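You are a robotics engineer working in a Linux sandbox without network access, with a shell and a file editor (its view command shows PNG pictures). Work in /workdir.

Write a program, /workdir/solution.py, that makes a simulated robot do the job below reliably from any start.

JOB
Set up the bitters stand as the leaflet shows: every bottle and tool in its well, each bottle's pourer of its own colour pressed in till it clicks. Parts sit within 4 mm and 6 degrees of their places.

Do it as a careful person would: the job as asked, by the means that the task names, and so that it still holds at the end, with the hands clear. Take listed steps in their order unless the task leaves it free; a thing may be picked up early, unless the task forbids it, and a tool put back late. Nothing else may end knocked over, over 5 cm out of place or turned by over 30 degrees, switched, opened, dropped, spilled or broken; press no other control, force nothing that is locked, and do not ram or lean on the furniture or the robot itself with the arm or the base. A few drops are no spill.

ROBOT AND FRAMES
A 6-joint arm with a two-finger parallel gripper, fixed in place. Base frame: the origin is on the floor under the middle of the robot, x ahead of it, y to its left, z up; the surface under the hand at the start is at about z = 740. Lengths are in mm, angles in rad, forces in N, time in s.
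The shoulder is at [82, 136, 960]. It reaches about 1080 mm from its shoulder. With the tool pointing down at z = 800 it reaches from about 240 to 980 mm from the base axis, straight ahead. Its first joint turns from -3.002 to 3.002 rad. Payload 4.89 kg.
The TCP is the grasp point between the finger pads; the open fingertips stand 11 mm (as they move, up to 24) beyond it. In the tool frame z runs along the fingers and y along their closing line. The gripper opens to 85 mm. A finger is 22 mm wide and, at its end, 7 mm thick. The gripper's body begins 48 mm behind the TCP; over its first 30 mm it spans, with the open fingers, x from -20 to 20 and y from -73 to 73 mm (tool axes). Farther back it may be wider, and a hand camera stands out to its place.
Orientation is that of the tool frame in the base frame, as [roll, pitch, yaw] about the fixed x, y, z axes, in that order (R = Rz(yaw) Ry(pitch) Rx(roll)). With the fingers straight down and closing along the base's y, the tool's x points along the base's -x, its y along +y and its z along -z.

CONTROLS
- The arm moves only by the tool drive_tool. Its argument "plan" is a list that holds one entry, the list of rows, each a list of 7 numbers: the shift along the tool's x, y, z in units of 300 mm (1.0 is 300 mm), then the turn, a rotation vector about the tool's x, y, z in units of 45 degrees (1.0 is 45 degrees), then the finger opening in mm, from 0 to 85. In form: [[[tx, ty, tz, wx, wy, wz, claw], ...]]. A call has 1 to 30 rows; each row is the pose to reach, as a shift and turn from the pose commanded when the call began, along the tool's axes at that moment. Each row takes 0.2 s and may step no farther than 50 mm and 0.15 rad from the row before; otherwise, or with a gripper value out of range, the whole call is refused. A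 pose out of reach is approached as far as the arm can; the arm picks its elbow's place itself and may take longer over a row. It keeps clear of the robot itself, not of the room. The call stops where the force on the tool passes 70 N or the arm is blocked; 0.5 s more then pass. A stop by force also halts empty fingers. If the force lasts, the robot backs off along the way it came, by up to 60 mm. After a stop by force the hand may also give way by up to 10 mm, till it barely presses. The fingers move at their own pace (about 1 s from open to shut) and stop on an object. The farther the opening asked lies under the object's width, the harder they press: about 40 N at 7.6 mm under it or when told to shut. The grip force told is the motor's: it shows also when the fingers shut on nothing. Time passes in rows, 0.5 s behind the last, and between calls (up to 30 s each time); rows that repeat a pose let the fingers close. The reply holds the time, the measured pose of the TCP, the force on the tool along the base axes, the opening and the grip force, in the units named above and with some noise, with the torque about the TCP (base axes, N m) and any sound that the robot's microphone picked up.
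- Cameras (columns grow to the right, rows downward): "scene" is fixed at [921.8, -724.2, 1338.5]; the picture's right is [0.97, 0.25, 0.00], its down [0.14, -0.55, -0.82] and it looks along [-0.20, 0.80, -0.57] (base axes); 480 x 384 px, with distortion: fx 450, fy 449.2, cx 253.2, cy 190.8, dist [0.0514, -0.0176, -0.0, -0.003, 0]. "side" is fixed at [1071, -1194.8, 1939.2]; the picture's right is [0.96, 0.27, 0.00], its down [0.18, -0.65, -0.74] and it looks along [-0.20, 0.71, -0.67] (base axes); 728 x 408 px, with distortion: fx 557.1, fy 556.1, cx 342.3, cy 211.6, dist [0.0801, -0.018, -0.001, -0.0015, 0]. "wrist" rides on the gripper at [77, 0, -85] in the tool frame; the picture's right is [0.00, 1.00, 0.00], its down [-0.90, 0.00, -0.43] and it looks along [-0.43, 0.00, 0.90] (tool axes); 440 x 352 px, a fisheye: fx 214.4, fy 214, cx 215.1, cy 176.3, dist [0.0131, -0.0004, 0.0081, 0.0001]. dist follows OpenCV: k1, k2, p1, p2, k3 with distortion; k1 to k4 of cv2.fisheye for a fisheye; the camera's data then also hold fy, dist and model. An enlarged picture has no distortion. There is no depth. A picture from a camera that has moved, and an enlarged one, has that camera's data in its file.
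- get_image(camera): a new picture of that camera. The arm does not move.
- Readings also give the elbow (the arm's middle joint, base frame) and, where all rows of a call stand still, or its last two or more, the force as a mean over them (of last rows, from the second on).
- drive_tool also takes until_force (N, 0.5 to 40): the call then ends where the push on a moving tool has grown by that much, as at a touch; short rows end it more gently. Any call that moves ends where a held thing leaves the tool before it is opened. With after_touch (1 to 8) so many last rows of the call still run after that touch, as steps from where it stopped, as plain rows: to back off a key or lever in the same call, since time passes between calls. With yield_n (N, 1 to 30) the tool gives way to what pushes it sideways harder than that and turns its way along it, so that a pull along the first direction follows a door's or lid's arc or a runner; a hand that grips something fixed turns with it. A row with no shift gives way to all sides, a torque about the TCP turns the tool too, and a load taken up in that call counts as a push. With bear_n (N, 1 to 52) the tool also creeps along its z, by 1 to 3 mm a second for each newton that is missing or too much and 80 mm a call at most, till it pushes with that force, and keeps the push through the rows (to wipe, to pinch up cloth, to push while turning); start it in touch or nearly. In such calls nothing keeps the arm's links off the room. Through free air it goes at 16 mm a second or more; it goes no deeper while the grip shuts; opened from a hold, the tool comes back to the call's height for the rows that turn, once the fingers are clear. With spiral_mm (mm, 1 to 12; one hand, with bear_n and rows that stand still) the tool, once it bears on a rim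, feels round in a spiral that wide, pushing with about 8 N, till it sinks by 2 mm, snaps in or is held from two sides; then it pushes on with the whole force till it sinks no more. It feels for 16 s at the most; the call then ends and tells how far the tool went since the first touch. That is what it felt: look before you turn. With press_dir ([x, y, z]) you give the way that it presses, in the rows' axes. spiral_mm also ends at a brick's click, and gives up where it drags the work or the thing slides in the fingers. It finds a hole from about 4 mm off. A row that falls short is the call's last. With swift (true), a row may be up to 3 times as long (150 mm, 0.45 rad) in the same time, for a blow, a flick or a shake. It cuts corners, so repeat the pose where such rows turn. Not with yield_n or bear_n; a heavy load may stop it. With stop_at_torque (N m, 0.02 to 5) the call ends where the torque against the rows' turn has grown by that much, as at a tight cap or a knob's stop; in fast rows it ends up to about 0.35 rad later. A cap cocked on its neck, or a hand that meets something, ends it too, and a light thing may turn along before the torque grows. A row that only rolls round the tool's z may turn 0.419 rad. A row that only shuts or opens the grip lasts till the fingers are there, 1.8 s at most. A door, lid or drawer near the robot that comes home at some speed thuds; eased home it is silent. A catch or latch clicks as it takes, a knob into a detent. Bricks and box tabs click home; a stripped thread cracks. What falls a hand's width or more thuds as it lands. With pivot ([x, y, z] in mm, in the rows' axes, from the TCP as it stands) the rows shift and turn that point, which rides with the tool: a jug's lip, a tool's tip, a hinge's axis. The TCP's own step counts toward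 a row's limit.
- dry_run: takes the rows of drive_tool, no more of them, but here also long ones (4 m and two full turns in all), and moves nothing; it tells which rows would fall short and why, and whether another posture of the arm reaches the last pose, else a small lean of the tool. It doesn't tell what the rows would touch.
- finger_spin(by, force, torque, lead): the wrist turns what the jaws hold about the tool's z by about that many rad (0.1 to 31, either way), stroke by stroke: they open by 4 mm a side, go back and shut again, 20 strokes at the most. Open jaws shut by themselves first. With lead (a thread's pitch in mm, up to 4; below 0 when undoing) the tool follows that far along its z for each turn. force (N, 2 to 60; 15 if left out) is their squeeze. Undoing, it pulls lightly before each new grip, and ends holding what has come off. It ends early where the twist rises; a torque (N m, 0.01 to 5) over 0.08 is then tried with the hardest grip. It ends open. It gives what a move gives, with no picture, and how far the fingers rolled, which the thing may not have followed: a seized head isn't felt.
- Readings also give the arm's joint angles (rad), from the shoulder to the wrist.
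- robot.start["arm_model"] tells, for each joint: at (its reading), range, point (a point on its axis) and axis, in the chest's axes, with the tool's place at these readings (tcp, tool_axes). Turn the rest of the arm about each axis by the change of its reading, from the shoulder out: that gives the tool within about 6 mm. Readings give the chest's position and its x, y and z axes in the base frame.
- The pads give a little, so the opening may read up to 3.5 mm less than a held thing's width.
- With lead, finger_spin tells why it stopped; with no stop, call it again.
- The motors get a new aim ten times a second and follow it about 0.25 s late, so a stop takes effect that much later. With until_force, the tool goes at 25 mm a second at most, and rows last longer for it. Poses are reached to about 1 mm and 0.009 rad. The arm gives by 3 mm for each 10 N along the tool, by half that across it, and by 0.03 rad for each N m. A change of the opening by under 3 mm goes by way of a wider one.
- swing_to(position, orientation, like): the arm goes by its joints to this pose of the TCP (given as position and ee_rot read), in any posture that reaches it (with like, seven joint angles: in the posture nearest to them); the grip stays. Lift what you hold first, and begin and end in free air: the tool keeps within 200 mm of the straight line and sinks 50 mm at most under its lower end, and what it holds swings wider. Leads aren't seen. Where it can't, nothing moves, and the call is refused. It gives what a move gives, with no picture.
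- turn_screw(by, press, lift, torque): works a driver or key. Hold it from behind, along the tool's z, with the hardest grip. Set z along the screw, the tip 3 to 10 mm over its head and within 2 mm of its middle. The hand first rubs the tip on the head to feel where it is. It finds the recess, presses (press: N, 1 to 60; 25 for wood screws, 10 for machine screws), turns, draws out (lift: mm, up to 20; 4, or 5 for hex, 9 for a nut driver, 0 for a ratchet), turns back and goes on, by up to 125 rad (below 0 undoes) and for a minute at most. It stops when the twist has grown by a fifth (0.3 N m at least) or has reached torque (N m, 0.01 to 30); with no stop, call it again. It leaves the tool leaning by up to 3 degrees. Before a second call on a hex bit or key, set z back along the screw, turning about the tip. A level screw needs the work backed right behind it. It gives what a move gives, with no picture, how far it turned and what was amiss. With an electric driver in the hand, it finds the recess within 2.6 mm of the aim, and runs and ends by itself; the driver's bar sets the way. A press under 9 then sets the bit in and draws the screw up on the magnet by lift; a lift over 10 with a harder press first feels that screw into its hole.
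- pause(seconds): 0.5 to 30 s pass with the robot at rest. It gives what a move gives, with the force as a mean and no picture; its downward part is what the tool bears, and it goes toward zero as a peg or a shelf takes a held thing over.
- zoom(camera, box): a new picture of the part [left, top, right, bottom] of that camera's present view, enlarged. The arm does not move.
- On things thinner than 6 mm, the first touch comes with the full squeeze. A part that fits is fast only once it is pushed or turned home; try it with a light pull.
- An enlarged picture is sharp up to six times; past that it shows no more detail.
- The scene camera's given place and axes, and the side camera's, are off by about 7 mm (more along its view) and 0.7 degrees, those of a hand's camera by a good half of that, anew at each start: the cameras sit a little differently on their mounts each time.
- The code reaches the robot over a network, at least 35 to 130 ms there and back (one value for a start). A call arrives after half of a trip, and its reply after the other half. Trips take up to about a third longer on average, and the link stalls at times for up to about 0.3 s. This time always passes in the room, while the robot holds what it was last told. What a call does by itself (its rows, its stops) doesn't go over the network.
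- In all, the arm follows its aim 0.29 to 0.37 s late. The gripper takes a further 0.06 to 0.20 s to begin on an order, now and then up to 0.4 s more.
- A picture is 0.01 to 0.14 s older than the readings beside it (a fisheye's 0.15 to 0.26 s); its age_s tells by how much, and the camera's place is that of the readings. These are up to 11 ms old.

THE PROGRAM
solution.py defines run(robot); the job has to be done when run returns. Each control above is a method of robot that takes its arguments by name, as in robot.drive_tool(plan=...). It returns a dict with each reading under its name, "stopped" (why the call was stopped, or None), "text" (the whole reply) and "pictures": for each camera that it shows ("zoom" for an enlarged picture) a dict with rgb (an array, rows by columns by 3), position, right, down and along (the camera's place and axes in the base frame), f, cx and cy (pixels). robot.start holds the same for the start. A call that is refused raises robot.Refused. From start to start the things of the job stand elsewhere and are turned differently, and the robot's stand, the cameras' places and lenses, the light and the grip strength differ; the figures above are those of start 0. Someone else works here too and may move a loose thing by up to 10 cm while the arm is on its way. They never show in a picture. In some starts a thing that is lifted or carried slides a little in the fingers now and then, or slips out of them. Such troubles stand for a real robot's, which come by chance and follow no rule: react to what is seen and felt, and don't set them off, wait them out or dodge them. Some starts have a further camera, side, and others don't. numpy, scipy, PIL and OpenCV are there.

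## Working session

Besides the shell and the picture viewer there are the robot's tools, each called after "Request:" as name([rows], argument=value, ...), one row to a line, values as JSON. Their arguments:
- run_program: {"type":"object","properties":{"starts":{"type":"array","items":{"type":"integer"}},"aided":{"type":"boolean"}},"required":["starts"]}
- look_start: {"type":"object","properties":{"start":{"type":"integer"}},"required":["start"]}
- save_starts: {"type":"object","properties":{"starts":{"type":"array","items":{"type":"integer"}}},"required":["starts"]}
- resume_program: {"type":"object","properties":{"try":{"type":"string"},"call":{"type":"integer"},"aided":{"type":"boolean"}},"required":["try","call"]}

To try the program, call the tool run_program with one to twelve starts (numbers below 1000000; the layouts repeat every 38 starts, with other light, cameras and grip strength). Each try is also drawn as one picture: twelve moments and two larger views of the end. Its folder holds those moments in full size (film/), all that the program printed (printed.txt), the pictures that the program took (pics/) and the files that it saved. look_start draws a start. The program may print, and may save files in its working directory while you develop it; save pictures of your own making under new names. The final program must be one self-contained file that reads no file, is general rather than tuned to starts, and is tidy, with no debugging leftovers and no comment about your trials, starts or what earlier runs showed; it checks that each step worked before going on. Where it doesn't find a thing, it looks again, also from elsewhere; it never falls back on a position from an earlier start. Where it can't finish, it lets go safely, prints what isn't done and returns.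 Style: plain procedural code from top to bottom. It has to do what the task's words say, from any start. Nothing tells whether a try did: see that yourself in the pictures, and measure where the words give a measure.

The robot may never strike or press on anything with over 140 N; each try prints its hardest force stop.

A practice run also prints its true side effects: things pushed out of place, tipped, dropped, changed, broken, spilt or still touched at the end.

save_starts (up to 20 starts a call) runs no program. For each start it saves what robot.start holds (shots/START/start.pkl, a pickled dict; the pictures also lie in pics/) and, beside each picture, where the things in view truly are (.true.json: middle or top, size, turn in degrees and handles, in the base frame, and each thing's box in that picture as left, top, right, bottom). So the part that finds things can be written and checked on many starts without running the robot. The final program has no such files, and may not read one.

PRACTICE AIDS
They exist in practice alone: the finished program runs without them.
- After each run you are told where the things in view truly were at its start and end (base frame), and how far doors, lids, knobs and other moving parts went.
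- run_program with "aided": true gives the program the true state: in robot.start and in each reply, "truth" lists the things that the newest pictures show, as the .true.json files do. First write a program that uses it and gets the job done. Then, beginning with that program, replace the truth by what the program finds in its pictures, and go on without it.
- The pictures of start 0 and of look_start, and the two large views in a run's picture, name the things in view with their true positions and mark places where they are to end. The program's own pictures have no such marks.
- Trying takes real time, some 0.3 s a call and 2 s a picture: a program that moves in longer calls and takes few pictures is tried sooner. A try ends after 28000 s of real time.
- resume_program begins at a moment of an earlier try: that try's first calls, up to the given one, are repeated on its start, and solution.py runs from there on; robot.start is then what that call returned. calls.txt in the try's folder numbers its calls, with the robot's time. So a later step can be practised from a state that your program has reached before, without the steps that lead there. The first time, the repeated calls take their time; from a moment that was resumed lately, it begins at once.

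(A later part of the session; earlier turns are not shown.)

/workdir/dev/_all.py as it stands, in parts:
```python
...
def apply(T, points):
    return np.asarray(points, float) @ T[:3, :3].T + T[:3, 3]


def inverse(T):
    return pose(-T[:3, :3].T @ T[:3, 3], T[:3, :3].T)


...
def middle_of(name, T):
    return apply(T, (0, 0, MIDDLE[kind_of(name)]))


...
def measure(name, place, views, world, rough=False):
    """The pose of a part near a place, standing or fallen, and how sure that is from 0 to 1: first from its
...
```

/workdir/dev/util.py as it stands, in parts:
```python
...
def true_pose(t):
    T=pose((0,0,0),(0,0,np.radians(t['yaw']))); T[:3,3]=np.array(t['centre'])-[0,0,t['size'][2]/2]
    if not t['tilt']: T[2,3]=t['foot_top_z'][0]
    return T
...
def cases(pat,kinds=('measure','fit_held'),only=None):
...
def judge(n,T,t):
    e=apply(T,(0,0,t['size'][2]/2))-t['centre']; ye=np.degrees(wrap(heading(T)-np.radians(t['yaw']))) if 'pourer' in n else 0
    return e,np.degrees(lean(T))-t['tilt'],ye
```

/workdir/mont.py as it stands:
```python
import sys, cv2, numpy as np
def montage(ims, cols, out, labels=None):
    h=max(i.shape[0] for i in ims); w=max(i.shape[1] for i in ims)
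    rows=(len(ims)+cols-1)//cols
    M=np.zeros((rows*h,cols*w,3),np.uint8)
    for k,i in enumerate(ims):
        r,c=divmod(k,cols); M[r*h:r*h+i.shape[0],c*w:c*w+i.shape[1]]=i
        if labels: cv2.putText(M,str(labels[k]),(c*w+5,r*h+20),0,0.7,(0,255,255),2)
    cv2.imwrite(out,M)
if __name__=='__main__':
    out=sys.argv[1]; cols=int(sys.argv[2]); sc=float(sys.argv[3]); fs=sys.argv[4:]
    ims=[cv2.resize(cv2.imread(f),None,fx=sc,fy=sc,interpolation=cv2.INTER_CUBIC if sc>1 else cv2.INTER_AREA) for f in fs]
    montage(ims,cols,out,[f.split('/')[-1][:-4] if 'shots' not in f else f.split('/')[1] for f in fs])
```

```bash
cd /workdir && cat src/e_motion.py src/f_plans.py
```

```text
# ---------------------------------------------------------------- moving

def take_readings(job, reply):
    job["tcp"] = pose(reply["position"], Rotation.from_euler("xyz", reply["ee_rot"]).as_matrix())
    job["width"], job["reply"] = reply["gripper_width"], reply
    job["force"] = np.array(reply.get("mean force") or reply["force"], float)


def blend(A, B, share):
    turn = Rotation.from_matrix(A[:3, :3].T @ B[:3, :3]).as_rotvec()
    return pose(A[:3, 3] + share * (B[:3, 3] - A[:3, 3]), A[:3, :3] @ pose(turn=share * turn)[:3, :3])


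def gap(A, B):
    """The distance and the angle between two poses."""
    cosine = (np.trace(A[:3, :3].T @ B[:3, :3]) - 1) / 2
    return np.linalg.norm(A[:3, 3] - B[:3, 3]), np.arccos(np.clip(cosine, -1, 1))


def drive(job, path, step=40.0, rest=2, **options):
    """Takes the tool through the poses, at most step mm a row. Returns why it stopped early, or None."""
    poses, last = [], job["aim"]
    for T in path:
        far, angle = gap(last, T)
        count = max(1, int(np.ceil(max(far / step, angle / 0.13))))
        poses += [blend(last, T, (k + 1) / count) for k in range(count)]
        last = T
    poses += [last] * rest
    while poses:
        batch, poses = (poses, []) if len(poses) <= 22 else (poses[:18], poses[18:])
        steps = [inverse(job["aim"]) @ T for T in batch]
        rows = [(T[:3, 3] / 300).tolist() + (Rotation.from_matrix(T[:3, :3]).as_rotvec() / (np.pi / 4)).tolist()
                + [float(job["claw"])] for T in steps]
        reply = job["robot"].drive_tool(plan=[rows], **options)
        take_readings(job, reply)
        job["heard"] += [text for text in reply["text"].splitlines() if text.startswith("heard")]
        if reply["stopped"] or "bear_n" in options:
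            job["aim"] = job["tcp"]
            return reply["stopped"]
        job["aim"] = batch[-1]
    if np.linalg.norm(job["force"] - [0, 0, np.clip(job["force"][2], -3, 0)]) < 2:
        job["aim"] = blend(job["aim"], job["tcp"], 0.3 if gap(job["aim"], job["tcp"])[0] < 3.5 else 1.0)
    return None


def set_claw(job, opening):
    rows = 3 + int(abs(min(opening, 85) - job["width"]) / 15)
    job["claw"] = opening
    drive(job, [], rest=rows)


def settle(job, goal, point=(0, 0, 0), tolerance=0.5):
    """Nudges the tool till a point that rides with it stands where it would at the goal, seen from above."""
    for attempt in range(10):
        error = apply(goal, point) - apply(job["tcp"], point)
        if np.hypot(error[0], error[1]) < tolerance + 0.04 * attempt and abs(error[2]) < 1.2:
            return
        if drive(job, [shifted(job["aim"], error * (0.9 if attempt < 2 else 0.6))], rest=1):
            return


def load_points(job):
    """Points on the hand and on what it holds, in the tool frame."""
    points = hand_skin(round(job["width"]))
    if job["held"]:
        points = np.vstack([points] + [skin(s, 6) for s in solids_of(job["held"], job["in_hand"])])
    return points


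def obstacles(job):
    return solids_but(job["world"], job["held"])


def swing(A, B):
    """Poses from A to B with all joints turning evenly, or None."""
    qa, qb = angles_for(A), angles_for(B)
    if qa is None or qb is None:
        return None
    far, angle = gap(A, B)
    count = int(max(far / 18, angle / 0.11, abs(qa[5] - qb[5]) / 0.11)) + 1
    return [arm_points(qa + (qb - qa) * (k + 1) / count)[4] for k in range(count - 1)] + [B]


def straight(A, B, spacing=12):
    count = int(gap(A, B)[0] / spacing) + 1
    return [blend(A, B, (k + 1) / count) for k in range(count)]


def is_clear(path, points, solids, margin, with_arm=True):
    for T in path[::-1]:
        q = angles_for(T)
        if q is None or clearance(T, points, solids, margin + 1) < margin:
            return False
    return not with_arm or all(arm_is_clear(angles_for(T), solids) for T in path[::-3])


def raised(T, rise):
    """A pose raised by so much; near the end of the arm's reach the wrist leans in as far as it must."""
    sideways = unit(np.cross(T[:3, 3], UP))
    options = (pose(T[:3, 3] + rise * UP, tilt * sideways) @ pose(turn=T[:3, :3]) for tilt in np.arange(0, 0.4, 0.03))
    return next((option for option in options if angles_for(option, 0.5) is not None), shifted(T, rise * UP))


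def route(job, goal, margin=18.0):
    """The lowest clear way to a pose: up, across and down. Returns its poses, or None."""
    start, points, solids = job["aim"], load_points(job), obstacles(job)
    for height in np.arange(max(start[2, 3], goal[2, 3]), 1230, 20):
        A, B = raised(start, height - start[2, 3]), raised(goal, height - goal[2, 3])
        for pull in (0, 60, 140):
            if pull and height < 980:
                break
            via = [shifted(T, -pull * unit(T[:3, 3] * [1, 1, 0])) for T in (A, B)] if pull else []
            legs = [swing(a, b) for a, b in zip([A] + via, via + [B])]
            if None in legs:
                continue
            across = [T for leg in legs for T in leg]
            if is_clear(across, points, solids, margin):
                if all(is_clear(straight(low, high), points, solids, min(6.0, clearance(low, points, solids) - 1))
                       for low, high in ((start, A), (goal, B))):
                    return [A] + across[1::2] + [B, goal]
    return None


def travel(job, goal):
    """Goes to a pose in free air. Returns whether it got there."""
    path = route(job, goal)
    if path is None:
        return False
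    drive(job, path, step=30 if job["held"] else 42, rest=3)
    return gap(job["tcp"], goal)[0] < 8


# ---------------------------------------------------------------- taking pictures

def make_view(job, camera, picture):
    view = dict(picture, camera=camera, given=camera_pose(picture))
    view["pose"] = view["given"] @ job["mounts"][camera]
    view["usual grey"] = job["greys"].get(camera)
    view["lab"] = cv2.cvtColor(picture["rgb"].astype(np.float32) / 255, cv2.COLOR_RGB2Lab)
    view["tcp"] = view["given"] @ inverse(job["eye"]) if camera == "wrist" else job["tcp"]
    hand, q = moved(view["tcp"], hand_solids(job["width"])), angles_for(job["tcp"])
    view["robot"] = hand[:-3] if camera == "wrist" else hand + (arm_solids(q) if q is not None else [])
    return view


def lens_at(job, camera, tcp):
    """A camera's data for the tool at a pose, with no picture taken."""
    lens = dict(job["lenses"][camera])
    lens["pose"] = (tcp @ job["eye"] if camera == "wrist" else camera_pose(lens)) @ job["mounts"][camera]
    return lens


def picture(job, camera):
    return make_view(job, camera, job["robot"].get_image(camera=camera)["pictures"][camera])


def close_up(job, camera, points, border=0.0):
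    """An enlarged picture that holds the points and a border of so many mm; None if they are out of view."""
    lens = lens_at(job, camera, job["tcp"])
    pixels = project(lens, points)
    pixels = pixels[in_frame(lens, pixels, -40)]
    if not len(pixels):
        return None
    rows, columns = lens["rgb"].shape[:2]
    middle = (pixels.min(0) + pixels.max(0)) / 2
    half = np.ptp(pixels, axis=0) / 2 + border * lens["f"] / np.linalg.norm(np.mean(points, 0) - lens["pose"][:3, 3])
    half = np.maximum(half, 36)
    low = np.clip(middle - half, 0, [columns - 40, rows - 40])
    high = np.clip(middle + half, low + 40, [columns, rows])
    reply = job["robot"].zoom(camera=camera, box=[int(v) for v in (*low, *high)])
    return make_view(job, camera, reply["pictures"]["zoom"])


def points_of(name, T):
    return np.vstack([skin(solid, 8 if name in PARTS else 30) for solid in solids_of(name, T)])


def viewpoints(job, name, target, seen_from=()):
    """Clear tool poses for the hand camera to see a part's points from, best first; the directions in
    seen_from are shunned."""
    middle, roll = target.mean(0), roll_at(job["tcp"])
    others, options = solids_but(job["world"], name), []
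    for yaw in np.arange(0, 2 * np.pi, np.pi / 6):
        for tilt, slant in ((0, 0.15), (0, 0.45), (0.3, 0.3), (0.55, 0.2)):
            for far in (190, 240, 300, 360):
                far += np.ptp(target[:, 2]) / 2
                T = tool_pose((0, 0, 0), yaw, tilt)
                way = T[:3, :3] @ [-np.sin(slant), 0, np.cos(slant)]
                T[:3, 3] = middle - far * way - T[:3, :3] @ job["eye"][:3, 3]
                q = angles_for(T, 1)
                if q is not None:
                    cost = far / 100 + 2 * abs(tilt + slant - 0.45) + tilt + 0.15 * abs(q[5] - roll)
                    cost += sum(5 * max(0, 0.7 - np.arccos(np.clip(way @ other, -1, 1))) for other in seen_from)
                    cost += 8 * np.mean(first_hit(others, apply(T, job["eye"][:3, 3]), target[::5]) < 0.99)
                    options.append((cost, T))
    points, solids = load_points(job), obstacles(job)
    for _, T in sorted(options, key=lambda option: option[0]):
        if is_clear([T], points, solids, 25):
            yield T


def begin(robot):
    start = robot.start
    job = {"robot": robot, "world": {}, "held": None, "heard": [], "claw": 85.0, "lenses": start["pictures"],
           "mounts": {camera: np.eye(4) for camera in start["pictures"]}, "seated": set(), "clicked": set(),
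           "presses": {}, "greys": {}, "hard to see": set()}
    take_readings(job, start)
    job["aim"] = job["tcp"]
    job["eye"] = inverse(job["tcp"]) @ camera_pose(start["pictures"]["wrist"])
    return job


def survey_poses(stand):
    """Poses above everything, from which the hand camera sees the stand and all around it from four sides."""
    along = stand[:3, 0]
    front = np.cross(UP, along) * -np.sign(np.cross(UP, along) @ stand[:3, 3])
    poses = []
    for a, f, side in ((0, 130, front), (260, 50, along + front), (0, -40, -front), (-260, 50, front - along)):
        place = (stand[:3, 3] + a * along + f * front - 77 * unit(side)) * [1, 1, 0] + (TABLE + 315) * UP
        options = [tool_pose(place - pull * unit(place * [1, 1, 0]), np.arctan2(side[1], side[0]) + turn)
                   for pull in range(0, 400, 20) for turn in (0, 0.35, -0.35)]
        poses += [T for T in options if angles_for(T, 1) is not None][:1]
    return sorted(poses, key=roll_at)


# ---------------------------------------------------------------- planning grips

# Where a part may be held: height on its axis, width there, how far the fingertips pass it, and reluctance.
GRIPS = {
    "bottle": [(116, 25, 9, 0), (60, 46, 10, 3)],
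    "pourer": [(23.5, 30, 8, 0), (23.5, 30, 3.5, 0.7), (46, 9, 5, 5)],
    "thimble": [(63, 40, 10, 0), (42, 40, 8, 3)],
    "mister": [(60, 32, 11, 0), (89, 23, 9, 0.7)],
    "muddler": [(118, 21, 12, 0), (80, 19, 3, 3)],
}
YAWS = np.arange(24) * np.pi / 12
SKY = TABLE + 160  # above anything that stands loose on the table
NEAR = 32.0  # how far over a part the hand stops to line up


def host_of(name):
    return name.split()[0] + " bottle" if kind_of(name) == "pourer" else "stand"


def seat_of(name, world):
    """The pose in which the leaflet shows a part."""
    if kind_of(name) == "pourer":
        return pose(apply(world[host_of(name)], (0, 0, 125 - PLUG)), (0, 0, heading(world["stand"])))
    return world["stand"] @ pose((*WELLS[name][:2], WELL_FLOOR))


def above(tool):
    """The pose above from which the hand looks down and comes down."""
    return raised(tool, max(45, SKY - apply(tool, hand_skin(40))[:, 2].min()))


def way_up(tool):
    """Poses on the way from the tool's to the one above it."""
    near = raised(tool, NEAR)
    yield from straight(tool, near, 12)
    yield from straight(near, above(tool), 20)


def surroundings(world, name):
    """The solids that the fingers may come very near to when at a part, and those that need more room."""
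    firm = {"stand", "block", host_of(name)} & set(world)
    return [solid for other in firm for solid in solids_of(other, world[other])], solids_but(world, name, *firm)


def crowding(tool, width, opening, firm, loose, slack=0.0):
    """How cramped it is for the hand to come down to a pose, shut and rise again; inf where it cannot."""
    angles = [angles_for(tool, 1 - slack / 2), angles_for(above(tool), 0.5)]
    if any(q is None for q in angles) or abs(angles[0][5] - angles[1][5]) > 1:
        return np.inf
    if apply(tool, hand_skin(round(width)))[:, 2].min() < TABLE + 2 - slack:
        return np.inf
    to_firm, to_loose = 5.0, 14.0
    for T, jaws in itertools.chain([(tool, opening), (tool, width)], zip(way_up(tool), itertools.repeat(opening))):
        points = hand_skin(round(jaws))
        to_firm, to_loose = clearance(T, points, firm, to_firm), clearance(T, points, loose, to_loose, table=False)
        if to_firm < 1.2 - slack or to_loose < 3 - slack:
            return np.inf
    return (5 - to_firm) / 3 + (14 - to_loose) ** 2 / 30 if arm_is_clear(angles[0], firm + loose) else np.inf


def grips_on(name, T):
    """All ways to hold a part at a pose, with the closing line level: (reluctance, tool pose, width)."""
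    axis, body = T[:3, 2], solids_of(name, T)[:len(STACK[kind_of(name)])]
    yaws = YAWS if lean(T) < 0.1 else np.arctan2(axis[1], axis[0]) + np.array([0, np.pi])
    for height, width, depth, reluctance in GRIPS[kind_of(name)]:
        for tilt in np.arange(-6, 7) * 0.15:
            tools = [tool_pose(apply(T, (0, 0, height)), yaw, tilt) @ pose((0, 0, depth - tip_reach(width)))
                     for yaw in yaws]
            fits = [clearance(tool, hand_skin(width + 3), body, 2, table=False) > 0.3 for tool in tools[:2]]
            for k, tool in enumerate(tools):
                if fits[k % 2]:
                    yield reluctance + tilt ** 2 + 0.3 * max(tilt, 0), tool, width
    if kind_of(name) == "pourer" and lean(T) > 1:  # where there is no room beside it: by the faces of the collar's rim
        for y in (axis, -axis):
            down = unit(axis * axis[2] - UP)
            for tilt, aside in itertools.product((0, 0.15, -0.15, 0.3, -0.3), (0, 4, -4)):
                tool = pose(apply(T, (0, 0, 24.3)), np.c_[np.cross(y, down), y, down]) @ pose(turn=(0, tilt, 0))
                yield 3 + 2 * abs(tilt) + abs(aside) / 8, tool @ pose((aside, 0, -10.2 - tip_reach(12))), 12


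def seats_for(name, world):
    """The part's seat in every turn, as (cost, pose); a pourer that points elsewhere must be turned afterwards."""
    return [(2.5 + abs(wrap(yaw)) / 2 if yaw and kind_of(name) == "pourer" else 0,
             seat_of(name, world) @ pose(turn=(0, 0, yaw))) for yaw in YAWS]


def plan_release(name, in_hand, width, seats, world, near, slack=0.0):
    """The best of the seats for a held part, as (cost, seat); the seat is None if none will do."""
    (firm, loose), best, roll = surroundings(world, name), (np.inf, None), roll_at(near)
    options = []
    for cost, seat in seats:
        q = angles_for(seat @ inverse(in_hand), 1 - slack / 2)
        if q is not None:
            options.append((cost + 0.15 * abs(q[5] - roll) + 3 * max(0, abs(q[5]) - 2.7), seat))
    for cost, seat in sorted(options, key=lambda option: option[0]):
        if cost < best[0] - 0.9:
            cost += crowding(seat @ inverse(in_hand), width, width + 10, firm, loose, slack)
            best = (cost, seat) if cost < best[0] else best
    return best


def plan_move(name, seats, world, near):
    """The best grip to bring a part to one of the seats: (cost, tool pose, width, opening), or None."""
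    (firm, loose), best, T, options = surroundings(world, name), (np.inf,), world[name], []
    for cost, tool, width in grips_on(name, T) if seats else ():
        slant = np.pi - lean(seats[0][1] @ inverse(T) @ tool)
        if slant < 1.15 and angles_for(tool, 1) is not None:
            options.append((cost + slant + 2 * slant ** 2 + 0.5 * gap(tool, near)[1], tool, width))
    for cost, tool, width in sorted(options, key=lambda option: option[0]):
        for spare, penalty in ((18, 0), (11, 0.5), (6, 1.5)):
            if cost + penalty < best[0] - 1.1:
                total = cost + penalty + crowding(tool, width, width + spare, firm, loose)
                if total < best[0] - 0.3:
                    total += plan_release(name, inverse(tool) @ T, width, seats, world, tool)[0]
                    best = (total, tool, width, width + spare) if total < best[0] else best
    return best if np.isfinite(best[0]) else None


def free_spots(name, world, ground):
    """Open places on the table, well apart, the most open first; ground holds points known to be on it."""
    points = grid(np.arange(200, 1000, 10), np.arange(-700, 700, 10), TABLE + 10)
    sides = ConvexHull(np.array(ground)[:, :2]).equations
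    points = points[(points[:, :2] @ sides[:, :2].T + sides[:, 2]).max(1) < -5]
    room = np.min([distance(solid, points + z * UP) for solid in solids_but(world, name) for z in (0, 90)], 0)
    worth = np.minimum(room, 80) - np.abs(np.linalg.norm(points[:, :2], axis=1) - 620) / 15
    spots = []
    for k in np.argsort(-worth):
        if room[k] > 36 and len(spots) < 5 and all(np.linalg.norm(points[k] - spot) > 60 for spot in spots):
            spots.append(points[k])
    return spots


def seats_aside(name, world, ground, shunned=None):
    """Free spots to put a part down on as it stands or lies now, from which it can go on to its seat."""
    T, kind, seats = world[name], kind_of(name), []
    if lean(T) < 0.1:
        resting = pose(turn=T[:3, :3])
    else:
        resting = pose(max(radius for _, _, radius in STACK[kind]) * UP,
                       turn_between(T[:3, 2], unit(T[:3, 2] * [1, 1, 0]))) @ pose(turn=T[:3, :3]) @ pose(-MIDDLE[kind] * UP)
    for rank, spot in enumerate(free_spots(name, world, ground)):
        if shunned is not None and np.linalg.norm((spot - shunned)[:2]) < 170:
            continue
        for yaw in YAWS[::2]:
            seat = pose((spot[0], spot[1], TABLE), (0, 0, yaw)) @ resting
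            onward = (0,) if lean(T) < 0.1 else plan_move(name, seats_for(name, world), {**world, name: seat}, tool_pose(spot, np.pi))
            if onward:
                seats.append((0.3 * rank + onward[0] / 2, seat))
        if len(seats) > 12:
            break
    least = min([cost for cost, _ in seats], default=0)
    return [(cost - least, seat) for cost, seat in seats]
```

```bash
cd /workdir && cat tr.sh odd.py dev/aid.py dev/util.py; ./tr.sh 013_start13 186 225
```

```text
#!/bin/bash
# condensed trace: tr.sh RUN [from-pattern]
f=$(ls -d /workdir/runs/$1)/trace.txt
sed -e 's/stopped in row \([0-9]*\): the force on the tool changed by as much a*/touch r\1/' -e 's/ pourer/P/g; s/ bottle/B/g; s/ lean 0.0//; s/ tilt 0\b//; s/  */ /g; s/\[ /[/g; s/ r[0-9]*\]/]/' $f | grep -v -e 'set_up' -e ' carry \[' | awk -v a=${2:-0} -v b=${3:-99999} '{ if ($0 ~ /^\[/) {n=substr($1,2)+0}; if (n>=a && n<=b) print }' | cut -c1-170
import sys,re,glob,numpy as np
for pat in sys.argv[1:]:
  for d in sorted(glob.glob('/workdir/runs/'+pat)):
    print('==',d.split('/')[-1]); out=[]
    try: lines=open(d+'/trace.txt').read().splitlines()
    except FileNotFoundError: continue
    for l in lines:
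        s=re.sub(r'stopped in row (\d+): the force on the tool changed by as much a?',r'touch r\1',l).replace(' pourer','P').replace(' bottle','B').replace(' lean 0.0','')
        s=re.sub(r' +',' ',re.sub(r' \d+s r\d+\]',']',s)).replace('[ ','['); s=re.sub(r' tilt 0\b','',s)
        odd=any(k in s for k in ('NONE','FAILED','put_back','search_again','make_room','twist_and','False','REFUSED','Error','check_parts','File '))
        m=re.search(r'err \[([^\]]*)\]',s)
        if m and 'tcp err' not in s:
            e=np.array(m.group(1).split(),float)
            if np.abs(e).max()>(12 if 'leaflet' in s else 3): odd=True
        if 'locate_fixed' in s and int(s[1:s.index(']')])>30: odd=True
        m=re.search(r'(measure|fit_held) \dv ([\d.]+)',s)
        if m and float(m.group(2))<0.5: odd=True
        y=re.findall(r'yaw (-?[\d.]+)',s)
        if m and len(y)==2 and abs((float(y[0])-float(y[1])+180)%360-180)>4: odd=True
        m=re.search(r'lower left (-?[\d.]+)',s)
        if m and abs(float(m.group(1)))>2.5: odd=True
        m=re.search(r'grip > .* cost (-?[\d.]+)',s)
        if m and float(m.group(1))>3.5: odd=True
        if ' ~ ' in s and ('touch' not in s or ('heard' in s and 'snap' not in s)): odd=True
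        m=re.search(r'change \[([^\]]*)\]',s)
        if m and np.abs(np.array(m.group(1).split(),float)).max()>2.5: odd=True
        if odd: print(s[:165])


# ---- development only
import pickle, time as _time, traceback as _tb
_N={'bitters stand':'stand','thimble measure':'thimble','citrus mister':'mister','wooden muddler':'muddler','bitters leaflet':'leaflet','pourer block':'block'}
LOG=[]; TRUTH={}; JOB={}; CALLS=[0]
def _note(r):
    for t in r.get('truth') or []:
        n=_N.get(t['name'],t['name'].replace('small ',''))
        if n in PARTS or n in ('stand','block','leaflet'): TRUTH[n]=t
    return r
class Spy:
    def __init__(s,r): s.r=r; s.start=_note(r.start); s.Refused=r.Refused
    def __getattr__(s,k):
        f=getattr(s.r,k)
        def g(**kw):
            CALLS[0]+=1
            try: r=_note(f(**kw))
            except s.Refused as e: _say('REFUSED',k,e); raise
            if k=='drive_tool':
                h=[x for x in r['text'].splitlines() if x.startswith('heard')]
                if r['stopped'] or h: _say('   ~',str(r['stopped'])[:60],h,np.round(r['position'],1),r['force'],'w',r['gripper_width'])
            return r
        return g
_F=open('trace.txt','w'); _T0=_time.time()
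def _say(*a):
    j=JOB.get('job'); print(f"[{CALLS[0]} {j['reply']['t'] if j else 0:.0f}s r{_time.time()-_T0:.0f}]",*a,file=_F,flush=True)
def _err(n,T):
    s=f"{n} {T[:3,3].round(1)} lean {np.degrees(lean(T)):.1f} yaw {np.degrees(heading(T)):.0f}"
    if n in TRUTH:
        t=TRUTH[n]; s+=f" err {(apply(T,(0,0,t['size'][2]/2))-t['centre']).round(1)} tilt {t['tilt']}"+(f" yaw {t['yaw']}" if 'pourer' in n else '')
    return s
def _wrap(name,after=None,before=None):
    f=globals()[name]
    def g(*a,**k):
        if before: _say(name,'>',before(*a))
        r=f(*a,**k)
        if after:
            m=after(r,*a)
            if m is not None: _say(name,m)
        return r
    globals()[name]=g
def _keep(r,job,camera,*a):
    for v in r:
        d={k:x for k,x in v.items() if k not in('lab','shades','rgb')}; d['png']=cv2.imencode('.png',v['rgb'])[1]
        LOG.append(dict(d,call=CALLS[0],truth=dict(TRUTH),world=dict(job['world']),held=job['held'],pinch=job.get('pinch'),width=job['width']))
np.set_printoptions(suppress=True,linewidth=200)
_wrap('begin',lambda r,*a:JOB.update(job=r))
_wrap('look',_keep)
_wrap('calibrate',lambda r,*a:f"{_err('stand',r[0])} { {k:round(float(v),2) for k,v in r[1].items()} }")
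_wrap('locate_fixed',lambda r,n,*a:f"{_err(n,r[0])} {r[1]:.2f}")
_wrap('search_parts',lambda r,names,v,w:''.join(f"\n      {r[n]:.2f} {_err(n,w[n]) if n in w else n}" for n in r))
_wrap('stand_has_moved',lambda r,*a:r or None)
_wrap('check_parts',lambda r,*a:r or None)
_wrap('measure',lambda r,n,p,v,w:None if len(v)>4 or any('model' in x for x in v) else f"{len(v)}v {r[0]:.2f} {_err(n,r[1])}")
_wrap('fit_held',lambda r,n,v,w,*a:f"{len(v)}v {r[0]:.2f} {_err(n,r[1])} change {(r[1]-w[n])[:3,3].round(1)}")
_wrap('grip',lambda r,job,n,p:f"{r} w{job['width']} tcp err {(job['tcp']-p[1])[:3,3].round(1)}",lambda job,n,p:f"{n} cost {p[0]:.1f} w{p[2]} open {p[3]} tilt {180-np.degrees(lean(p[1])):.0f}")
_wrap('lower',lambda r,job,seat,*a:f"left {r:.1f} xy {(job['tcp']@job['in_hand']-seat)[:2,3].round(1)} F {job['force']} M {job['reply']['ft_torque']}")
_wrap('travel',lambda r,job,g:None if r else 'FAILED')
_wrap('carry',lambda r,*a:'NONE' if r is None else r[:3,3].round(1))
for _n in ('search_again','make_room','twist_and_press','fetch','examine'): _wrap(_n,None,lambda job,n,*a:n)
for _n in ('put_back','review'): _wrap(_n,None,lambda job:'')
for _n in ('set_up','confirm_seated'): _wrap(_n,lambda r,job,n:f"{n} {r}")
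_run=run
def run(robot):
    try: _run(Spy(robot))
    except Exception: _say(_tb.format_exc()); print(_tb.format_exc()[-600:])
    _say('END'); print('calls',CALLS[0],'pictures',len(LOG),'real',round(_time.time()-_T0))
    pickle.dump(LOG,open('log.pkl','wb'))
import glob, pickle, sys, time, json
def load(files=None):
    src=''.join(open(f).read() for f in sorted(glob.glob('/workdir/src/[a-y]_*.py')))
    import os
    if not os.path.exists('/workdir/dev/_all.py') or open('/workdir/dev/_all.py').read()!=src: open('/workdir/dev/_all.py','w').write(src)
load()
from _all import *
import _all
np.set_printoptions(precision=2,suppress=True,linewidth=200)
def oldview(p,mounts):
    v=dict(p); v['camera']=p['cam']; v['given']=camera_pose(p); v['pose']=v['given']@mounts[p['cam']]
    v['lab']=cv2.cvtColor(p['rgb'].astype(np.float32)/255,cv2.COLOR_RGB2Lab)
    v['robot']=moved(pose(p['p'],p['R']),hand_solids(p['width'])[:-2 if p['cam']=='wrist' else None]); return v
NAMES={'bitters stand':'stand','thimble measure':'thimble','citrus mister':'mister','wooden muddler':'muddler','bitters leaflet':'leaflet','pourer block':'block'}
def tname(n): return NAMES.get(n,n.replace('small ',''))
def tpose(t):
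    return pose([*t['centre'][:2],t['foot_top_z'][0]],(0,0,np.radians(t['yaw'])))
def dots(im,view,P,col=(0,255,255),sc=1):
    for u in project(view,P):
        x,y=int(round((u[0]+.5)*sc-.5)),int(round((u[1]+.5)*sc-.5))
        if 0<=x<im.shape[1]-1 and 0<=y<im.shape[0]-1: im[y:y+2,x:x+2]=col
    return im
def bgr(view,sc=1): return cv2.resize(view['rgb'][...,::-1].copy(),None,fx=sc,fy=sc,interpolation=cv2.INTER_CUBIC)
def draw(im,view,name,T,col=(0,255,255),sc=1,spout=True):
    P,_=outline(name,apply(inverse(T),view['pose'][:3,3]),spout); return dots(im,view,apply(T,P),col,sc)
def wire(im,view,solids,col=(0,255,255),sc=1):
    for s in solids:
        u=project(view,skin(s,6)); u=u[u[:,0]>-9000]
        if len(u)>2: cv2.polylines(im,[cv2.convexHull(((u+.5)*sc-.5).round().astype(np.int32))],True,col,1)
    return im
sys.path.insert(0,'/workdir')
from mont import montage
def lastrun(k=-1): return sorted(glob.glob('/workdir/runs/*'))[k]
DATA=sorted(glob.glob('/workdir/runs/00[89]_*'),key=lambda d:int(d.split('start')[1]))
def getlog(d):
    D=pickle.load(open(d+'/log.pkl','rb'))
    for v in D['log']:
        v['lab']=cv2.cvtColor(v['rgb'].astype(np.float32)/255,cv2.COLOR_RGB2Lab)
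        if 'mounts' in D: v['pose']=v['given']@D['mounts'][v['camera']]
    D['truth']=D['log'][-1]['truth']; D['W']={n:true_pose(t) for n,t in D['truth'].items()}; D['n']=int(d.split('start')[1])
    return D
def true_pose(t):
    T=pose((0,0,0),(0,0,np.radians(t['yaw']))); T[:3,3]=np.array(t['centre'])-[0,0,t['size'][2]/2]
    if not t['tilt']: T[2,3]=t['foot_top_z'][0]
    return T
def startviews(n):
    S=pickle.load(open(f'/workdir/shots/{n}/start.pkl','rb'))
    class R: start=S
    job=begin(R); T={}
    for f in glob.glob(f'/workdir/shots/{n}/pics/*.true.json')+glob.glob(f'/workdir/shots/{n}/*.true.json'):
        J=json.load(open(f))
        for t in (J if isinstance(J,list) else J.get('things',[])): T[tname(t['name'])]=t
    return job,[make_view(job,c,p) for c,p in S['pictures'].items()],T
def perr(A,B,sym=2*np.pi):
    d=A[:3,3]-B[:3,3]; return f'({d[0]:.1f},{d[1]:.1f},{np.degrees((heading(A)-heading(B)+sym/2)%sym-sym/2):.1f})'
PAL=np.array([(0,110,255),(0,0,255),(120,170,200),(0,230,230),(0,200,0),(255,60,0),(200,0,160),(255,255,255),(70,0,0),(0,0,0)],np.float32)
def shadeim(v):
    s=v['shades']; w=s.copy(); w[...,-1]=0; w[...,2]*=1-w[...,3]; t=w.sum(-1,keepdims=True)
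    return ((w@PAL+np.maximum(1-t,0)*110)/np.maximum(t,1)).astype(np.uint8)
COL={'orange':(0,120,255),'green':(0,170,0),'purple':(200,0,160),'blue':(255,80,0),'thimble':(60,90,180),'mister':(0,200,220),'muddler':(20,50,100),'stand':(90,150,200),'block':(150,150,150),'leaflet':(0,0,0)}
def topview(W,c,span=130,px=450,extra=()):
    im=np.full((px,px,3),255,np.uint8); R=inverse(pose(c,W['stand'][:3,:3])); k=px/2/span
    def poly(s,col):
        p=apply(R,skin(s,5)); cv2.polylines(im,[cv2.convexHull((np.c_[p[:,0],-p[:,1]]*k+px/2).astype(np.int32))],True,col,1)
    for n,T in W.items():
        for s in solids_of(n,T): poly(s,COL[n.split()[0]])
    for s in extra: poly(s,(0,0,255))
    b=apply(R,(0,0,740)); b=unit(b[:2]*[1,-1]); cv2.arrowedLine(im,(40,40),tuple((40+35*b).astype(int)),(0,0,0),2)
    return im
def runlog(d):
    if not d.startswith('/'): d=glob.glob('/workdir/runs/'+d+'*')[0]
    return pickle.load(open(d+'/log.pkl','rb'))
def full(e):
    v=dict(e); v['rgb']=cv2.imdecode(e['png'],1); v['lab']=cv2.cvtColor(v['rgb'].astype(np.float32)/255,cv2.COLOR_RGB2Lab)
    return sort_colours(v,v['world'])
def at(L,*calls): return [full(e) for e in L if e['call'] in calls]
def sheet(ims,name,h=420,cols=4):
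    ims=[cv2.resize(im,None,fx=h/max(im.shape[:2]),fy=h/max(im.shape[:2]),interpolation=cv2.INTER_AREA) for im in ims]
    out=np.zeros((h*((len(ims)+cols-1)//cols),h*min(cols,len(ims)),3),np.uint8)
    for k,im in enumerate(ims): out[k//cols*h:k//cols*h+im.shape[0],k%cols*h:k%cols*h+im.shape[1]]=im
    cv2.imwrite('/workdir/v/'+name+'.png',out)
import re
def cases(pat,kinds=('measure','fit_held'),only=None):
    for d in sorted(glob.glob('/workdir/runs/'+pat)):
        L=runlog(d); by={e['call']:e for e in L}; hist={}
        greys={c:np.median([table_grey(full(e),e['world']) for e in [e for e in L if e['camera']==c and e['call']>19 and 'model' in e][:4]],0) for c in ('wrist',)}
        for l in open(d+'/trace.txt'):
            m=re.match(r'\[(\d+) .*?\] (measure|fit_held) (\d)v ([\d.]+) ([a-z ]+?) \[',l)
            if not m: continue
            c,k,nv,q,n=int(m[1]),m[2],int(m[3]),float(m[4]),m[5]
            if c not in by or by[c]['camera']!='wrist' or 'model' in by[c]: continue
            if k=='measure': hist.setdefault(n,[]).append(c); cs=hist[n][-nv:]
            else: cs=[c]
            if k not in kinds or (only and only not in n): continue
            for x in cs: by[x].setdefault('usual grey',greys['wrist'])
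            yield dict(tag=f"{d.split('start')[1]}:{c}",kind=k,name=n,views=[full(by[x]) for x in cs],world=by[c]['world'],truth=by[c]['truth'][n],old=q,pinch=by[c]['pinch'],tcp=by[c]['tcp'])
def judge(n,T,t):
    e=apply(T,(0,0,t['size'][2]/2))-t['centre']; ye=np.degrees(wrap(heading(T)-np.radians(t['yaw']))) if 'pourer' in n else 0
    return e,np.degrees(lean(T))-t['tilt'],ye
[187 428s] measure 3v 0.85 greenP [583.1 261.9 755.8] lean 89.9 yaw -87 err [-0.3 1.3 0.9] tilt 90 yaw -87.0
[187 428s] grip > greenP cost 4.8 w30 open 48 tilt 52
[192 457s] grip True w29.4 tcp err [0.1 0.2 0.3]
[194 460s] fit_held 1v 0.95 greenP [583.9 263.2 909.3] lean 90.2 yaw -87 err [-0.5 0.8 0.2] tilt 90 yaw -87.0 change [0.4 0.8 -0.2]
[197 469s] fit_held 1v 0.93 greenP [678.9 93.7 895.3] lean 0.3 yaw -45 err [-1. 1.8 -0.2] tilt 1 yaw -41.0 change [0.2 1. -0.1]
[201 472s] ~ touch r7 ['heard: snap'] [675.2 104.5 894.8] [0.0, -0.5, -1.6] w 29.4
[201 474s] lower left 0.0 xy [-0.2 -0.5] F [0. -0.5 -1.6] M [0.09, 0.04, 0.0]
[204 478s] measure 1v 0.96 greenP [677.4 92.7 855. ] yaw -41 err [-0.6 1.7 -0.5] yaw -42.0
[204 478s] examine > greenP
[206 484s] measure 2v 0.96 greenP [677.4 92.7 855.3] yaw -41 err [-0.6 1.7 -0.2] yaw -42.0
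[206 484s] confirm_seated greenP False
[206 484s] twist_and_press > greenP
[211 491s] measure 1v 0.98 greenP [677.3 92.7 855.1] yaw -37 err [-0.7 1.7 -0.4] yaw -42.0
[211 491s] grip > greenP cost -0.1 w30 open 42 tilt 9
[219 505s] grip True w30.3 tcp err [0.1 0.2 -0.5]
[223 510s] measure 1v 0.98 greenP [677.3 92.5 855.2] yaw -46 err [-0.7 1.5 -0.3] yaw -50.0
[223 510s] confirm_seated greenP True
[223 510s] fetch > purpleP
```

```bash
cd /workdir && ./tr.sh 013_start2 255 365
```

```text
[260 603s] ~ touch r8 ['heard: snap'] [839.4 -14.6 894.7] [-0.5, -0.5, -0.4] w 30.3
[260 606s] lower left 0.2 xy [-0.3 -0.3] F [0.21 0.59 4.1 ] M [0.01, 0.0, -0.02]
[263 609s] measure 1v 0.99 purpleP [840.1 -14.5 855.1] yaw -45 err [0.1 -0.5 -0.4] yaw -44.0
[263 609s] confirm_seated purpleP True
[263 609s] fetch > blueP
[268 618s] measure 1v 0.96 blueP [1036.6 -190.4 749. ] yaw -58 err [-0.4 -0.4 0.5] yaw -58.0
[268 618s] grip > blueP cost 6.1 w9 open 27 tilt 26
[275 635s] grip True w10.4 tcp err [-0.2 -0.2 0.3]
[277 638s] fit_held 1v 0.53 blueP [1035.1 -188.6 861.1] lean 3.9 yaw -58 err [1.4 -0.3 -2.5] tilt 9 yaw -38.0 change [-1.1 0.4 -0.6]
[279 643s] fit_held 1v 0.69 blueP [892.5 -70.5 897. ] lean 0.6 yaw -45 err [0.9 -0.4 -2.5] tilt 11 yaw -25.0 change [-1.7 -0. -0.3]
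[283 647s] ~ touch r4 [] [883.9 -72.9 933.2] [-0.3, 0.0, 0.7] w 10.4
[283 648s] lower left 14.2 xy [-0.1 0.6] F [-0.3 0. 0.7] M [-0.01, -0.04, 0.03]
[285 649s] fit_held 1v 0.80 blueP [894.4 -68.7 880.8] lean 1.4 yaw -45 err [-0.4 0. -2.7] tilt 11 yaw -25.0 change [0.2 0.4 0.2]
[288 652s] ~ touch r5 [] [886.7 -73.5 933.5] [-0.2, -0.4, 0.9] w 10.4
[288 654s] lower left 14.5 xy [1.2 0.1] F [-0.2 -0.4 0.9] M [0.0, 0.03, 0.01]
[295 660s] ~ touch r4 [] [886.5 -72.4 933.8] [-0.2, 0.9, 1.8] w 10.4
[295 662s] lower left 14.8 xy [1.1 1.1] F [-0.2 0.9 1.8] M [0.05, -0.05, 0.01]
[298 664s] ~ touch r4 [] [884.3 -72.2 933.8] [-0.1, -0.1, 1.2] w 10.4
[298 666s] lower left 14.8 xy [-0.6 1.5] F [-0.1 -0.1 1.2] M [0.0, 0.0, 0.01]
[301 668s] ~ touch r4 [] [885. -73.6 933.3] [-0.5, -0.7, 1.1] w 10.4
[301 670s] lower left 14.2 xy [-0.5 -0.5] F [-0.5 -0.7 1.1] M [0.02, 0.02, 0.0]
[303 671s] fit_held 1v 0.83 blueP [892.8 -69.8 879.1] lean 0.3 yaw -45 err [-0.2 0.4 -2.4] tilt 10 yaw -25.0 change [0. 0.4 0.2]
[306 674s] ~ touch r5 [] [885. -75.9 932.2] [-0.3, -0.5, -0.8] w 10.4
[306 675s] lower left 13.4 xy [-0.4 -1.8] F [-0.3 -0.5 -0.8] M [0.0, -0.02, 0.02]
[309 678s] ~ touch r4 [] [886.3 -75. 932.8] [-0.4, 0.1, 1.7] w 10.4
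[309 679s] lower left 14.0 xy [0.7 -1.4] F [-0.4 0.1 1.7] M [-0.03, 0.03, -0.01]
[313 682s] ~ touch r4 [] [888.9 -74.4 934.4] [-0.1, 0.0, 0.8] w 10.4
[313 684s] lower left 15.5 xy [2.9 -0.8] F [-0.1 0. 0.8] M [0.01, 0.01, -0.01]
[322 693s] ~ touch r4 [] [887.2 -72.3 934. ] [0.2, -0.2, 1.4] w 10.4
[322 695s] lower left 15.2 xy [1.8 1.8] F [0.2 -0.2 1.4] M [0.02, 0.0, 0.01]
[324 696s] fit_held 1v 0.78 blueP [896. -67.9 880.7] lean 0.5 yaw -45 err [-0.2 -0.2 -1.8] tilt 10 yaw -24.0 change [0.2 -0.1 0.3]
[326 697s] ~ touch r4 [] [883.4 -71. 934.2] [0.1, -0.8, 1.3] w 10.4
[326 699s] lower left 15.7 xy [-1.8 2.4] F [0.1 -0.8 1.3] M [0.03, -0.02, -0.02]
[334 707s] ~ touch r4 [] [883.2 -72.9 934. ] [-0.2, -0.6, 1.8] w 10.4
[334 708s] lower left 15.5 xy [-2. 0.5] F [-0.2 -0.6 1.8] M [0.0, -0.01, 0.01]
[338 712s] ~ touch r8 [] [884.6 -76.6 919.3] [0.1, -0.4, -1.0] w 10.4
[338 714s] lower left 0.8 xy [-0.9 -3.5] F [1.12 -0.68 4.17] M [-0.1, 0.02, -0.02]
[341 718s] measure 1v 0.96 blueP [894. -69.1 855.1] yaw -3 err [-0. -0.1 -1.4] yaw -3.0
[341 718s] examine > blueP
[344 727s] measure 2v 0.84 blueP [894.6 -68.7 855.5] yaw -3 err [0.6 0.3 -1. ] yaw -3.0
[344 727s] confirm_seated blueP False
[344 727s] twist_and_press > blueP
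[349 735s] measure 1v 0.98 blueP [895.1 -68.5 855.2] yaw -3 err [1.1 0.5 -1.3] yaw -3.0
[353 744s] measure 2v 0.96 blueP [894.4 -68.4 855.8] yaw -3 err [0.4 0.6 -0.7] yaw -3.0
[353 744s] grip > blueP cost -0.7 w30 open 42 tilt 9
[361 761s] grip True w29.7 tcp err [0.2 -0.3 -0.4]
[363 763s] ~ touch r4 ['heard: snap'] [892.8 -69.4 893.3] [0.1, -0.7, 0.5] w 29.7
[363 765s] lower left -0.4 xy [1. 1.3] F [0.1 -0.7 0.5] M [0.02, -0.03, 0.01]
```

```bash
cd /workdir && cat dev/par.sh dev/t12.py dev/sub.py; cat > dev/t15.py <<'E'
from util import *
# yaw error of upright pourers against view geometry
out=[]
for c in cases('01[0-9]*',('measure',),'pourer'):
    t=c['truth']
    if t['tilt']>0: continue
    n=c['name']; v=c['views'][-1]; W=c['world']
    q,T=measure(n,middle_of(n,W[n]),[v],W)
    e,le,ye=judge(n,T,t)
    Tt=true_pose(t); eye=apply(inverse(Tt),v['pose'][:3,3])-[0,0,50]
    print(c['tag'],n[:3],f"q {q:.2f} z {T[2,3]:.0f} ye {ye:5.1f} az {np.degrees(np.arctan2(eye[1],eye[0])):5.0f} off {np.degrees(np.arctan2(np.hypot(*eye[:2]),eye[2])):3.0f} d {np.linalg.norm(eye):.0f} e {e.round(1)}",flush=True)
E
cd dev && time python3 t15.py > /tmp/t15.txt; sort -k8,8g /tmp/t15.txt | awk 'NR<=22'; echo ...; sort -k8,8g /tmp/t15.txt | tail -22; wc -l /tmp/t15.txt
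```

```text
export OMP_NUM_THREADS=1 OPENBLAS_NUM_THREADS=1; python3 $1 0 > /tmp/o0 2>&1 & python3 $1 1 > /tmp/o1 2>&1; wait; cat /tmp/o0 /tmp/o1
from util import *
k=int(sys.argv[1]); R=[]; t00=time.time()
for pat in (["010*","012_start3","012_start0"],["012_start7","012_start17"])[k]:
  for c in cases(pat,only='pourer'):
    n=c['name']; W=c['world']; t0=time.time()
    q,T=measure(n,middle_of(n,W[n]),c['views'],W) if c['kind']=='measure' else fit_held(n,c['views'],W,c['tcp'],c['pinch'])
    e,te,ye=judge(n,T,c['truth']); R.append((c['kind']=='measure',q,np.abs(e).max(),te,ye,time.time()-t0))
    if q<0.7 or np.abs(e).max()>2.8 or abs(te)>3 or abs(ye)>(3 if c['kind']=='measure' else 6): print(c['tag'],c['kind'][0],len(c['views']),n[0],f"{c['old']:.2f}>{q:.2f}",e.round(1),f"t{c['truth']['tilt']}{te:+.0f} y{ye:.0f}")
R=np.array(R); print(len(R),'median',np.median(np.abs(R[R[:,0]==1]),0),np.median(np.abs(R[R[:,0]==0]),0),'time',R[:,-1].sum())
def sub(f,a,b,n=1):
    f='/workdir/'+f if '/' in f else __import__('glob').glob('/workdir/src/'+f+'_*.py')[0]
    s=open(f).read(); assert s.count(a)>=1,(f,a); open(f,'w').write(s.replace(a,b) if n==0 else s.replace(a,b,n))
9:176 gre q 0.97 z 740 ye  -0.8 az    98 off  27 d 218 e [0.5 0.2 0.5]
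9:217 gre q 0.98 z 855 ye  -0.7 az    -0 off  30 d 155 e [ 0.   1.1 -0.4]
9:252 blu q 0.99 z 740 ye  -0.7 az   -45 off  19 d 238 e [0.4 1.  0.5]
9:181 gre q 0.97 z 740 ye  -0.3 az   142 off   5 d 254 e [0.7 0.7 0.5]
9:212 gre q 0.99 z 855 ye  -0.3 az    17 off  37 d 217 e [ 0.2  0.9 -0.4]
9:218 gre q 0.97 z 855 ye  -0.2 az    -0 off  30 d 155 e [ 0.   1.1 -0.4]
9:226 pur q 0.92 z 740 ye  -0.2 az  -148 off  19 d 241 e [0.2 0.6 0.5]
9:138 ora q 0.97 z 740 ye   0.3 az     6 off  19 d 241 e [0.8 0.4 0.5]
9:207 gre q 0.96 z 855 ye   0.3 az   144 off   7 d 154 e [ 0.3 -0.3 -0.4]
9:221 gre q 0.98 z 855 ye   0.3 az  -106 off  26 d 216 e [ 1.   0.7 -0.4]
9:247 pur q 0.92 z 855 ye   0.3 az  -147 off  31 d 153 e [ 0.4  0.7 -0.3]
9:278 blu q 0.95 z 855 ye   0.3 az  -164 off  27 d 217 e [ 0.4  0.4 -0.4]
9:172 ora q 0.95 z 855 ye   0.8 az  -106 off  27 d 217 e [ 0.7  0.7 -0.4]
9:210 gre q 0.99 z 855 ye   1.3 az   -74 off  36 d 219 e [ 1.   0.8 -0.4]
9:169 ora q 0.98 z 855 ye   2.2 az     6 off  31 d 151 e [-0.6  0.9 -0.4]
9:275 blu q 0.98 z 855 ye   2.2 az   -43 off  30 d 151 e [ 0.3  1.7 -0.4]
...
9:176 gre q 0.97 z 740 ye  -0.8 az    98 off  27 d 218 e [0.5 0.2 0.5]
9:217 gre q 0.98 z 855 ye  -0.7 az    -0 off  30 d 155 e [ 0.   1.1 -0.4]
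9:252 blu q 0.99 z 740 ye  -0.7 az   -45 off  19 d 238 e [0.4 1.  0.5]
9:181 gre q 0.97 z 740 ye  -0.3 az   142 off   5 d 254 e [0.7 0.7 0.5]
9:212 gre q 0.99 z 855 ye  -0.3 az    17 off  37 d 217 e [ 0.2  0.9 -0.4]
9:218 gre q 0.97 z 855 ye  -0.2 az    -0 off  30 d 155 e [ 0.   1.1 -0.4]
9:226 pur q 0.92 z 740 ye  -0.2 az  -148 off  19 d 241 e [0.2 0.6 0.5]
9:138 ora q 0.97 z 740 ye   0.3 az     6 off  19 d 241 e [0.8 0.4 0.5]
9:207 gre q 0.96 z 855 ye   0.3 az   144 off   7 d 154 e [ 0.3 -0.3 -0.4]
9:221 gre q 0.98 z 855 ye   0.3 az  -106 off  26 d 216 e [ 1.   0.7 -0.4]
9:247 pur q 0.92 z 855 ye   0.3 az  -147 off  31 d 153 e [ 0.4  0.7 -0.3]
9:278 blu q 0.95 z 855 ye   0.3 az  -164 off  27 d 217 e [ 0.4  0.4 -0.4]
9:172 ora q 0.95 z 855 ye   0.8 az  -106 off  27 d 217 e [ 0.7  0.7 -0.4]
9:210 gre q 0.99 z 855 ye   1.3 az   -74 off  36 d 219 e [ 1.   0.8 -0.4]
9:169 ora q 0.98 z 855 ye   2.2 az     6 off  31 d 151 e [-0.6  0.9 -0.4]
9:275 blu q 0.98 z 855 ye   2.2 az   -43 off  30 d 151 e [ 0.3  1.7 -0.4]
16 /tmp/t15.txtTraceback (most recent call last):
  File "/workdir/dev/t15.py", line 4, in <module>
    for c in cases('01[0-9]*',('measure',),'pourer'):
             ~~~~~^^^^^^^^^^^^^^^^^^^^^^^^^^^^^^^^^^
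  File "/workdir/dev/util.py", line 85, in cases
    L=runlog(d); by={e['call']:e for e in L}; hist={}
  File "/workdir/dev/util.py", line 72, in runlog
    return pickle.load(open(d+'/log.pkl','rb'))
                       ~~~~^^^^^^^^^^^^^^^^^^^
FileNotFoundError: [Errno 2] No such file or directory: '/workdir/runs/011_start0/log.pkl'

real	0m16.582s
user	0m15.508s
sys	0m0.603s
```

```bash
cd /workdir/dev && cat > t15.py <<'E'
from util import *
k=int(sys.argv[1])
for d in sorted(glob.glob('/workdir/runs/01[23]*'))[k::2]:
  for c in cases(d.split('/')[-1],('measure',),'pourer'):
    t=c['truth']
    if t['tilt']>0: continue
    n=c['name']; v=c['views'][-1]; W=c['world']
    q,T=measure(n,middle_of(n,W[n]),[v],W)
    e,le,ye=judge(n,T,t)
    Tt=true_pose(t); eye=apply(inverse(Tt),v['pose'][:3,3])-[0,0,50]
    print(c['tag'],n[:3],f"q {q:.2f} z {T[2,3]:.0f} ye {ye:5.1f} az {np.degrees(np.arctan2(eye[1],eye[0])):5.0f} off {np.degrees(np.arctan2(np.hypot(*eye[:2]),eye[2])):3.0f} d {np.linalg.norm(eye):.0f} e {e.round(1)}",flush=True)
E
time bash par.sh t15.py > /tmp/t15.txt; sort -k8,8g /tmp/t15.txt | awk 'NR<=14'; echo ...; sort -k8,8g /tmp/t15.txt | tail -16; wc -l /tmp/t15.txt
```

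```text
17:356 blu q 0.98 z 855 ye  -2.2 az    11 off  64 d 141 e [-1.1  0.4 -0.3]
3:330 blu q 0.98 z 855 ye  -2.2 az    79 off  54 d 129 e [ 0.2 -0.2 -0.3]
23:231 gre q 0.92 z 855 ye  -1.8 az  -136 off  74 d 134 e [ 0.2  2.5 -0. ]
4:334 blu q 0.97 z 855 ye  -1.8 az   101 off  69 d 147 e [ 0.9 -1.  -0.3]
3:305 blu q 0.95 z 740 ye  -1.7 az    71 off  31 d 206 e [0.4 0.8 0.5]
2:168 ora q 0.92 z 855 ye  -1.3 az   135 off  26 d 139 e [ 0.7 -0.1 -0.4]
2:263 pur q 0.99 z 855 ye  -1.3 az    74 off  32 d 139 e [ 0.1 -0.5 -0.4]
3:208 ora q 0.96 z 855 ye  -1.3 az    98 off  32 d 137 e [ 0.3  0.8 -0.4]
3:232 ora q 0.97 z 855 ye  -1.3 az   -18 off  31 d 136 e [ 1.1  0.9 -0.4]
3:297 pur q 0.97 z 855 ye  -1.3 az    82 off  33 d 136 e [-0.3 -0.1 -0.4]
4:216 gre q 0.94 z 740 ye  -1.3 az    42 off  20 d 239 e [1.2 1.1 0.5]
17:289 pur q 0.95 z 855 ye  -1.2 az    14 off  18 d 157 e [ 0.6  0.3 -0.4]
23:254 pur q 0.99 z 740 ye  -1.2 az   -64 off  20 d 230 e [0.9 1.  0.5]
2:353 blu q 0.95 z 855 ye  -1.2 az  -130 off  40 d 136 e [ 0.5  1.  -1.3]
...
0:226 pur q 0.99 z 855 ye   1.2 az   -60 off  33 d 140 e [ 0.1  0.5 -0.3]
13:271 blu q 0.98 z 855 ye   1.2 az   -61 off  32 d 136 e [ 0.1  1.6 -0.4]
7:294 pur q 0.97 z 855 ye   1.2 az   145 off  64 d 126 e [-0.   0.1 -0.3]
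0:158 ora q 0.97 z 855 ye   1.3 az   -85 off  33 d 139 e [ 0.7  1.  -0.4]
0:251 pur q 0.97 z 855 ye   1.3 az   -74 off  32 d 139 e [-0.1  0.9 -0.3]
10:238 blu q 0.97 z 855 ye   1.3 az   -73 off  31 d 148 e [-0.3 -0.4 -0.4]
6:149 ora q 0.98 z 855 ye   1.3 az   -76 off  29 d 202 e [ 0.4  0.7 -0.4]
0:264 pur q 0.98 z 855 ye   1.7 az   -76 off  32 d 139 e [ 0.6  2.  -0.3]
23:277 pur q 0.99 z 855 ye   1.7 az   -53 off  33 d 143 e [ 0.7  1.5 -0.3]
4:251 pur q 0.96 z 740 ye   1.7 az    33 off  20 d 241 e [-0.6  0.2  0.5]
7:169 gre q 0.98 z 855 ye   1.7 az   -23 off  40 d 128 e [-1.1  1.  -0.3]
0:247 pur q 0.98 z 855 ye   1.8 az   -75 off  28 d 204 e [-0.1  1.1 -0.4]
6:146 ora q 0.98 z 855 ye   1.8 az    21 off  33 d 138 e [-0.2  0.1 -0.4]
13:206 gre q 0.99 z 855 ye   2.7 az   -49 off  36 d 202 e [-0.6  1.8 -0.4]
13:223 gre q 0.98 z 855 ye   4.2 az   -50 off  40 d 131 e [-0.7  1.5 -0.3]
13:211 gre q 0.98 z 855 ye   4.7 az   -50 off  40 d 133 e [-0.7  1.7 -0.4]
144 /tmp/t15.txt
real	1m21.906s
user	2m30.659s
sys	0m1.439s
```

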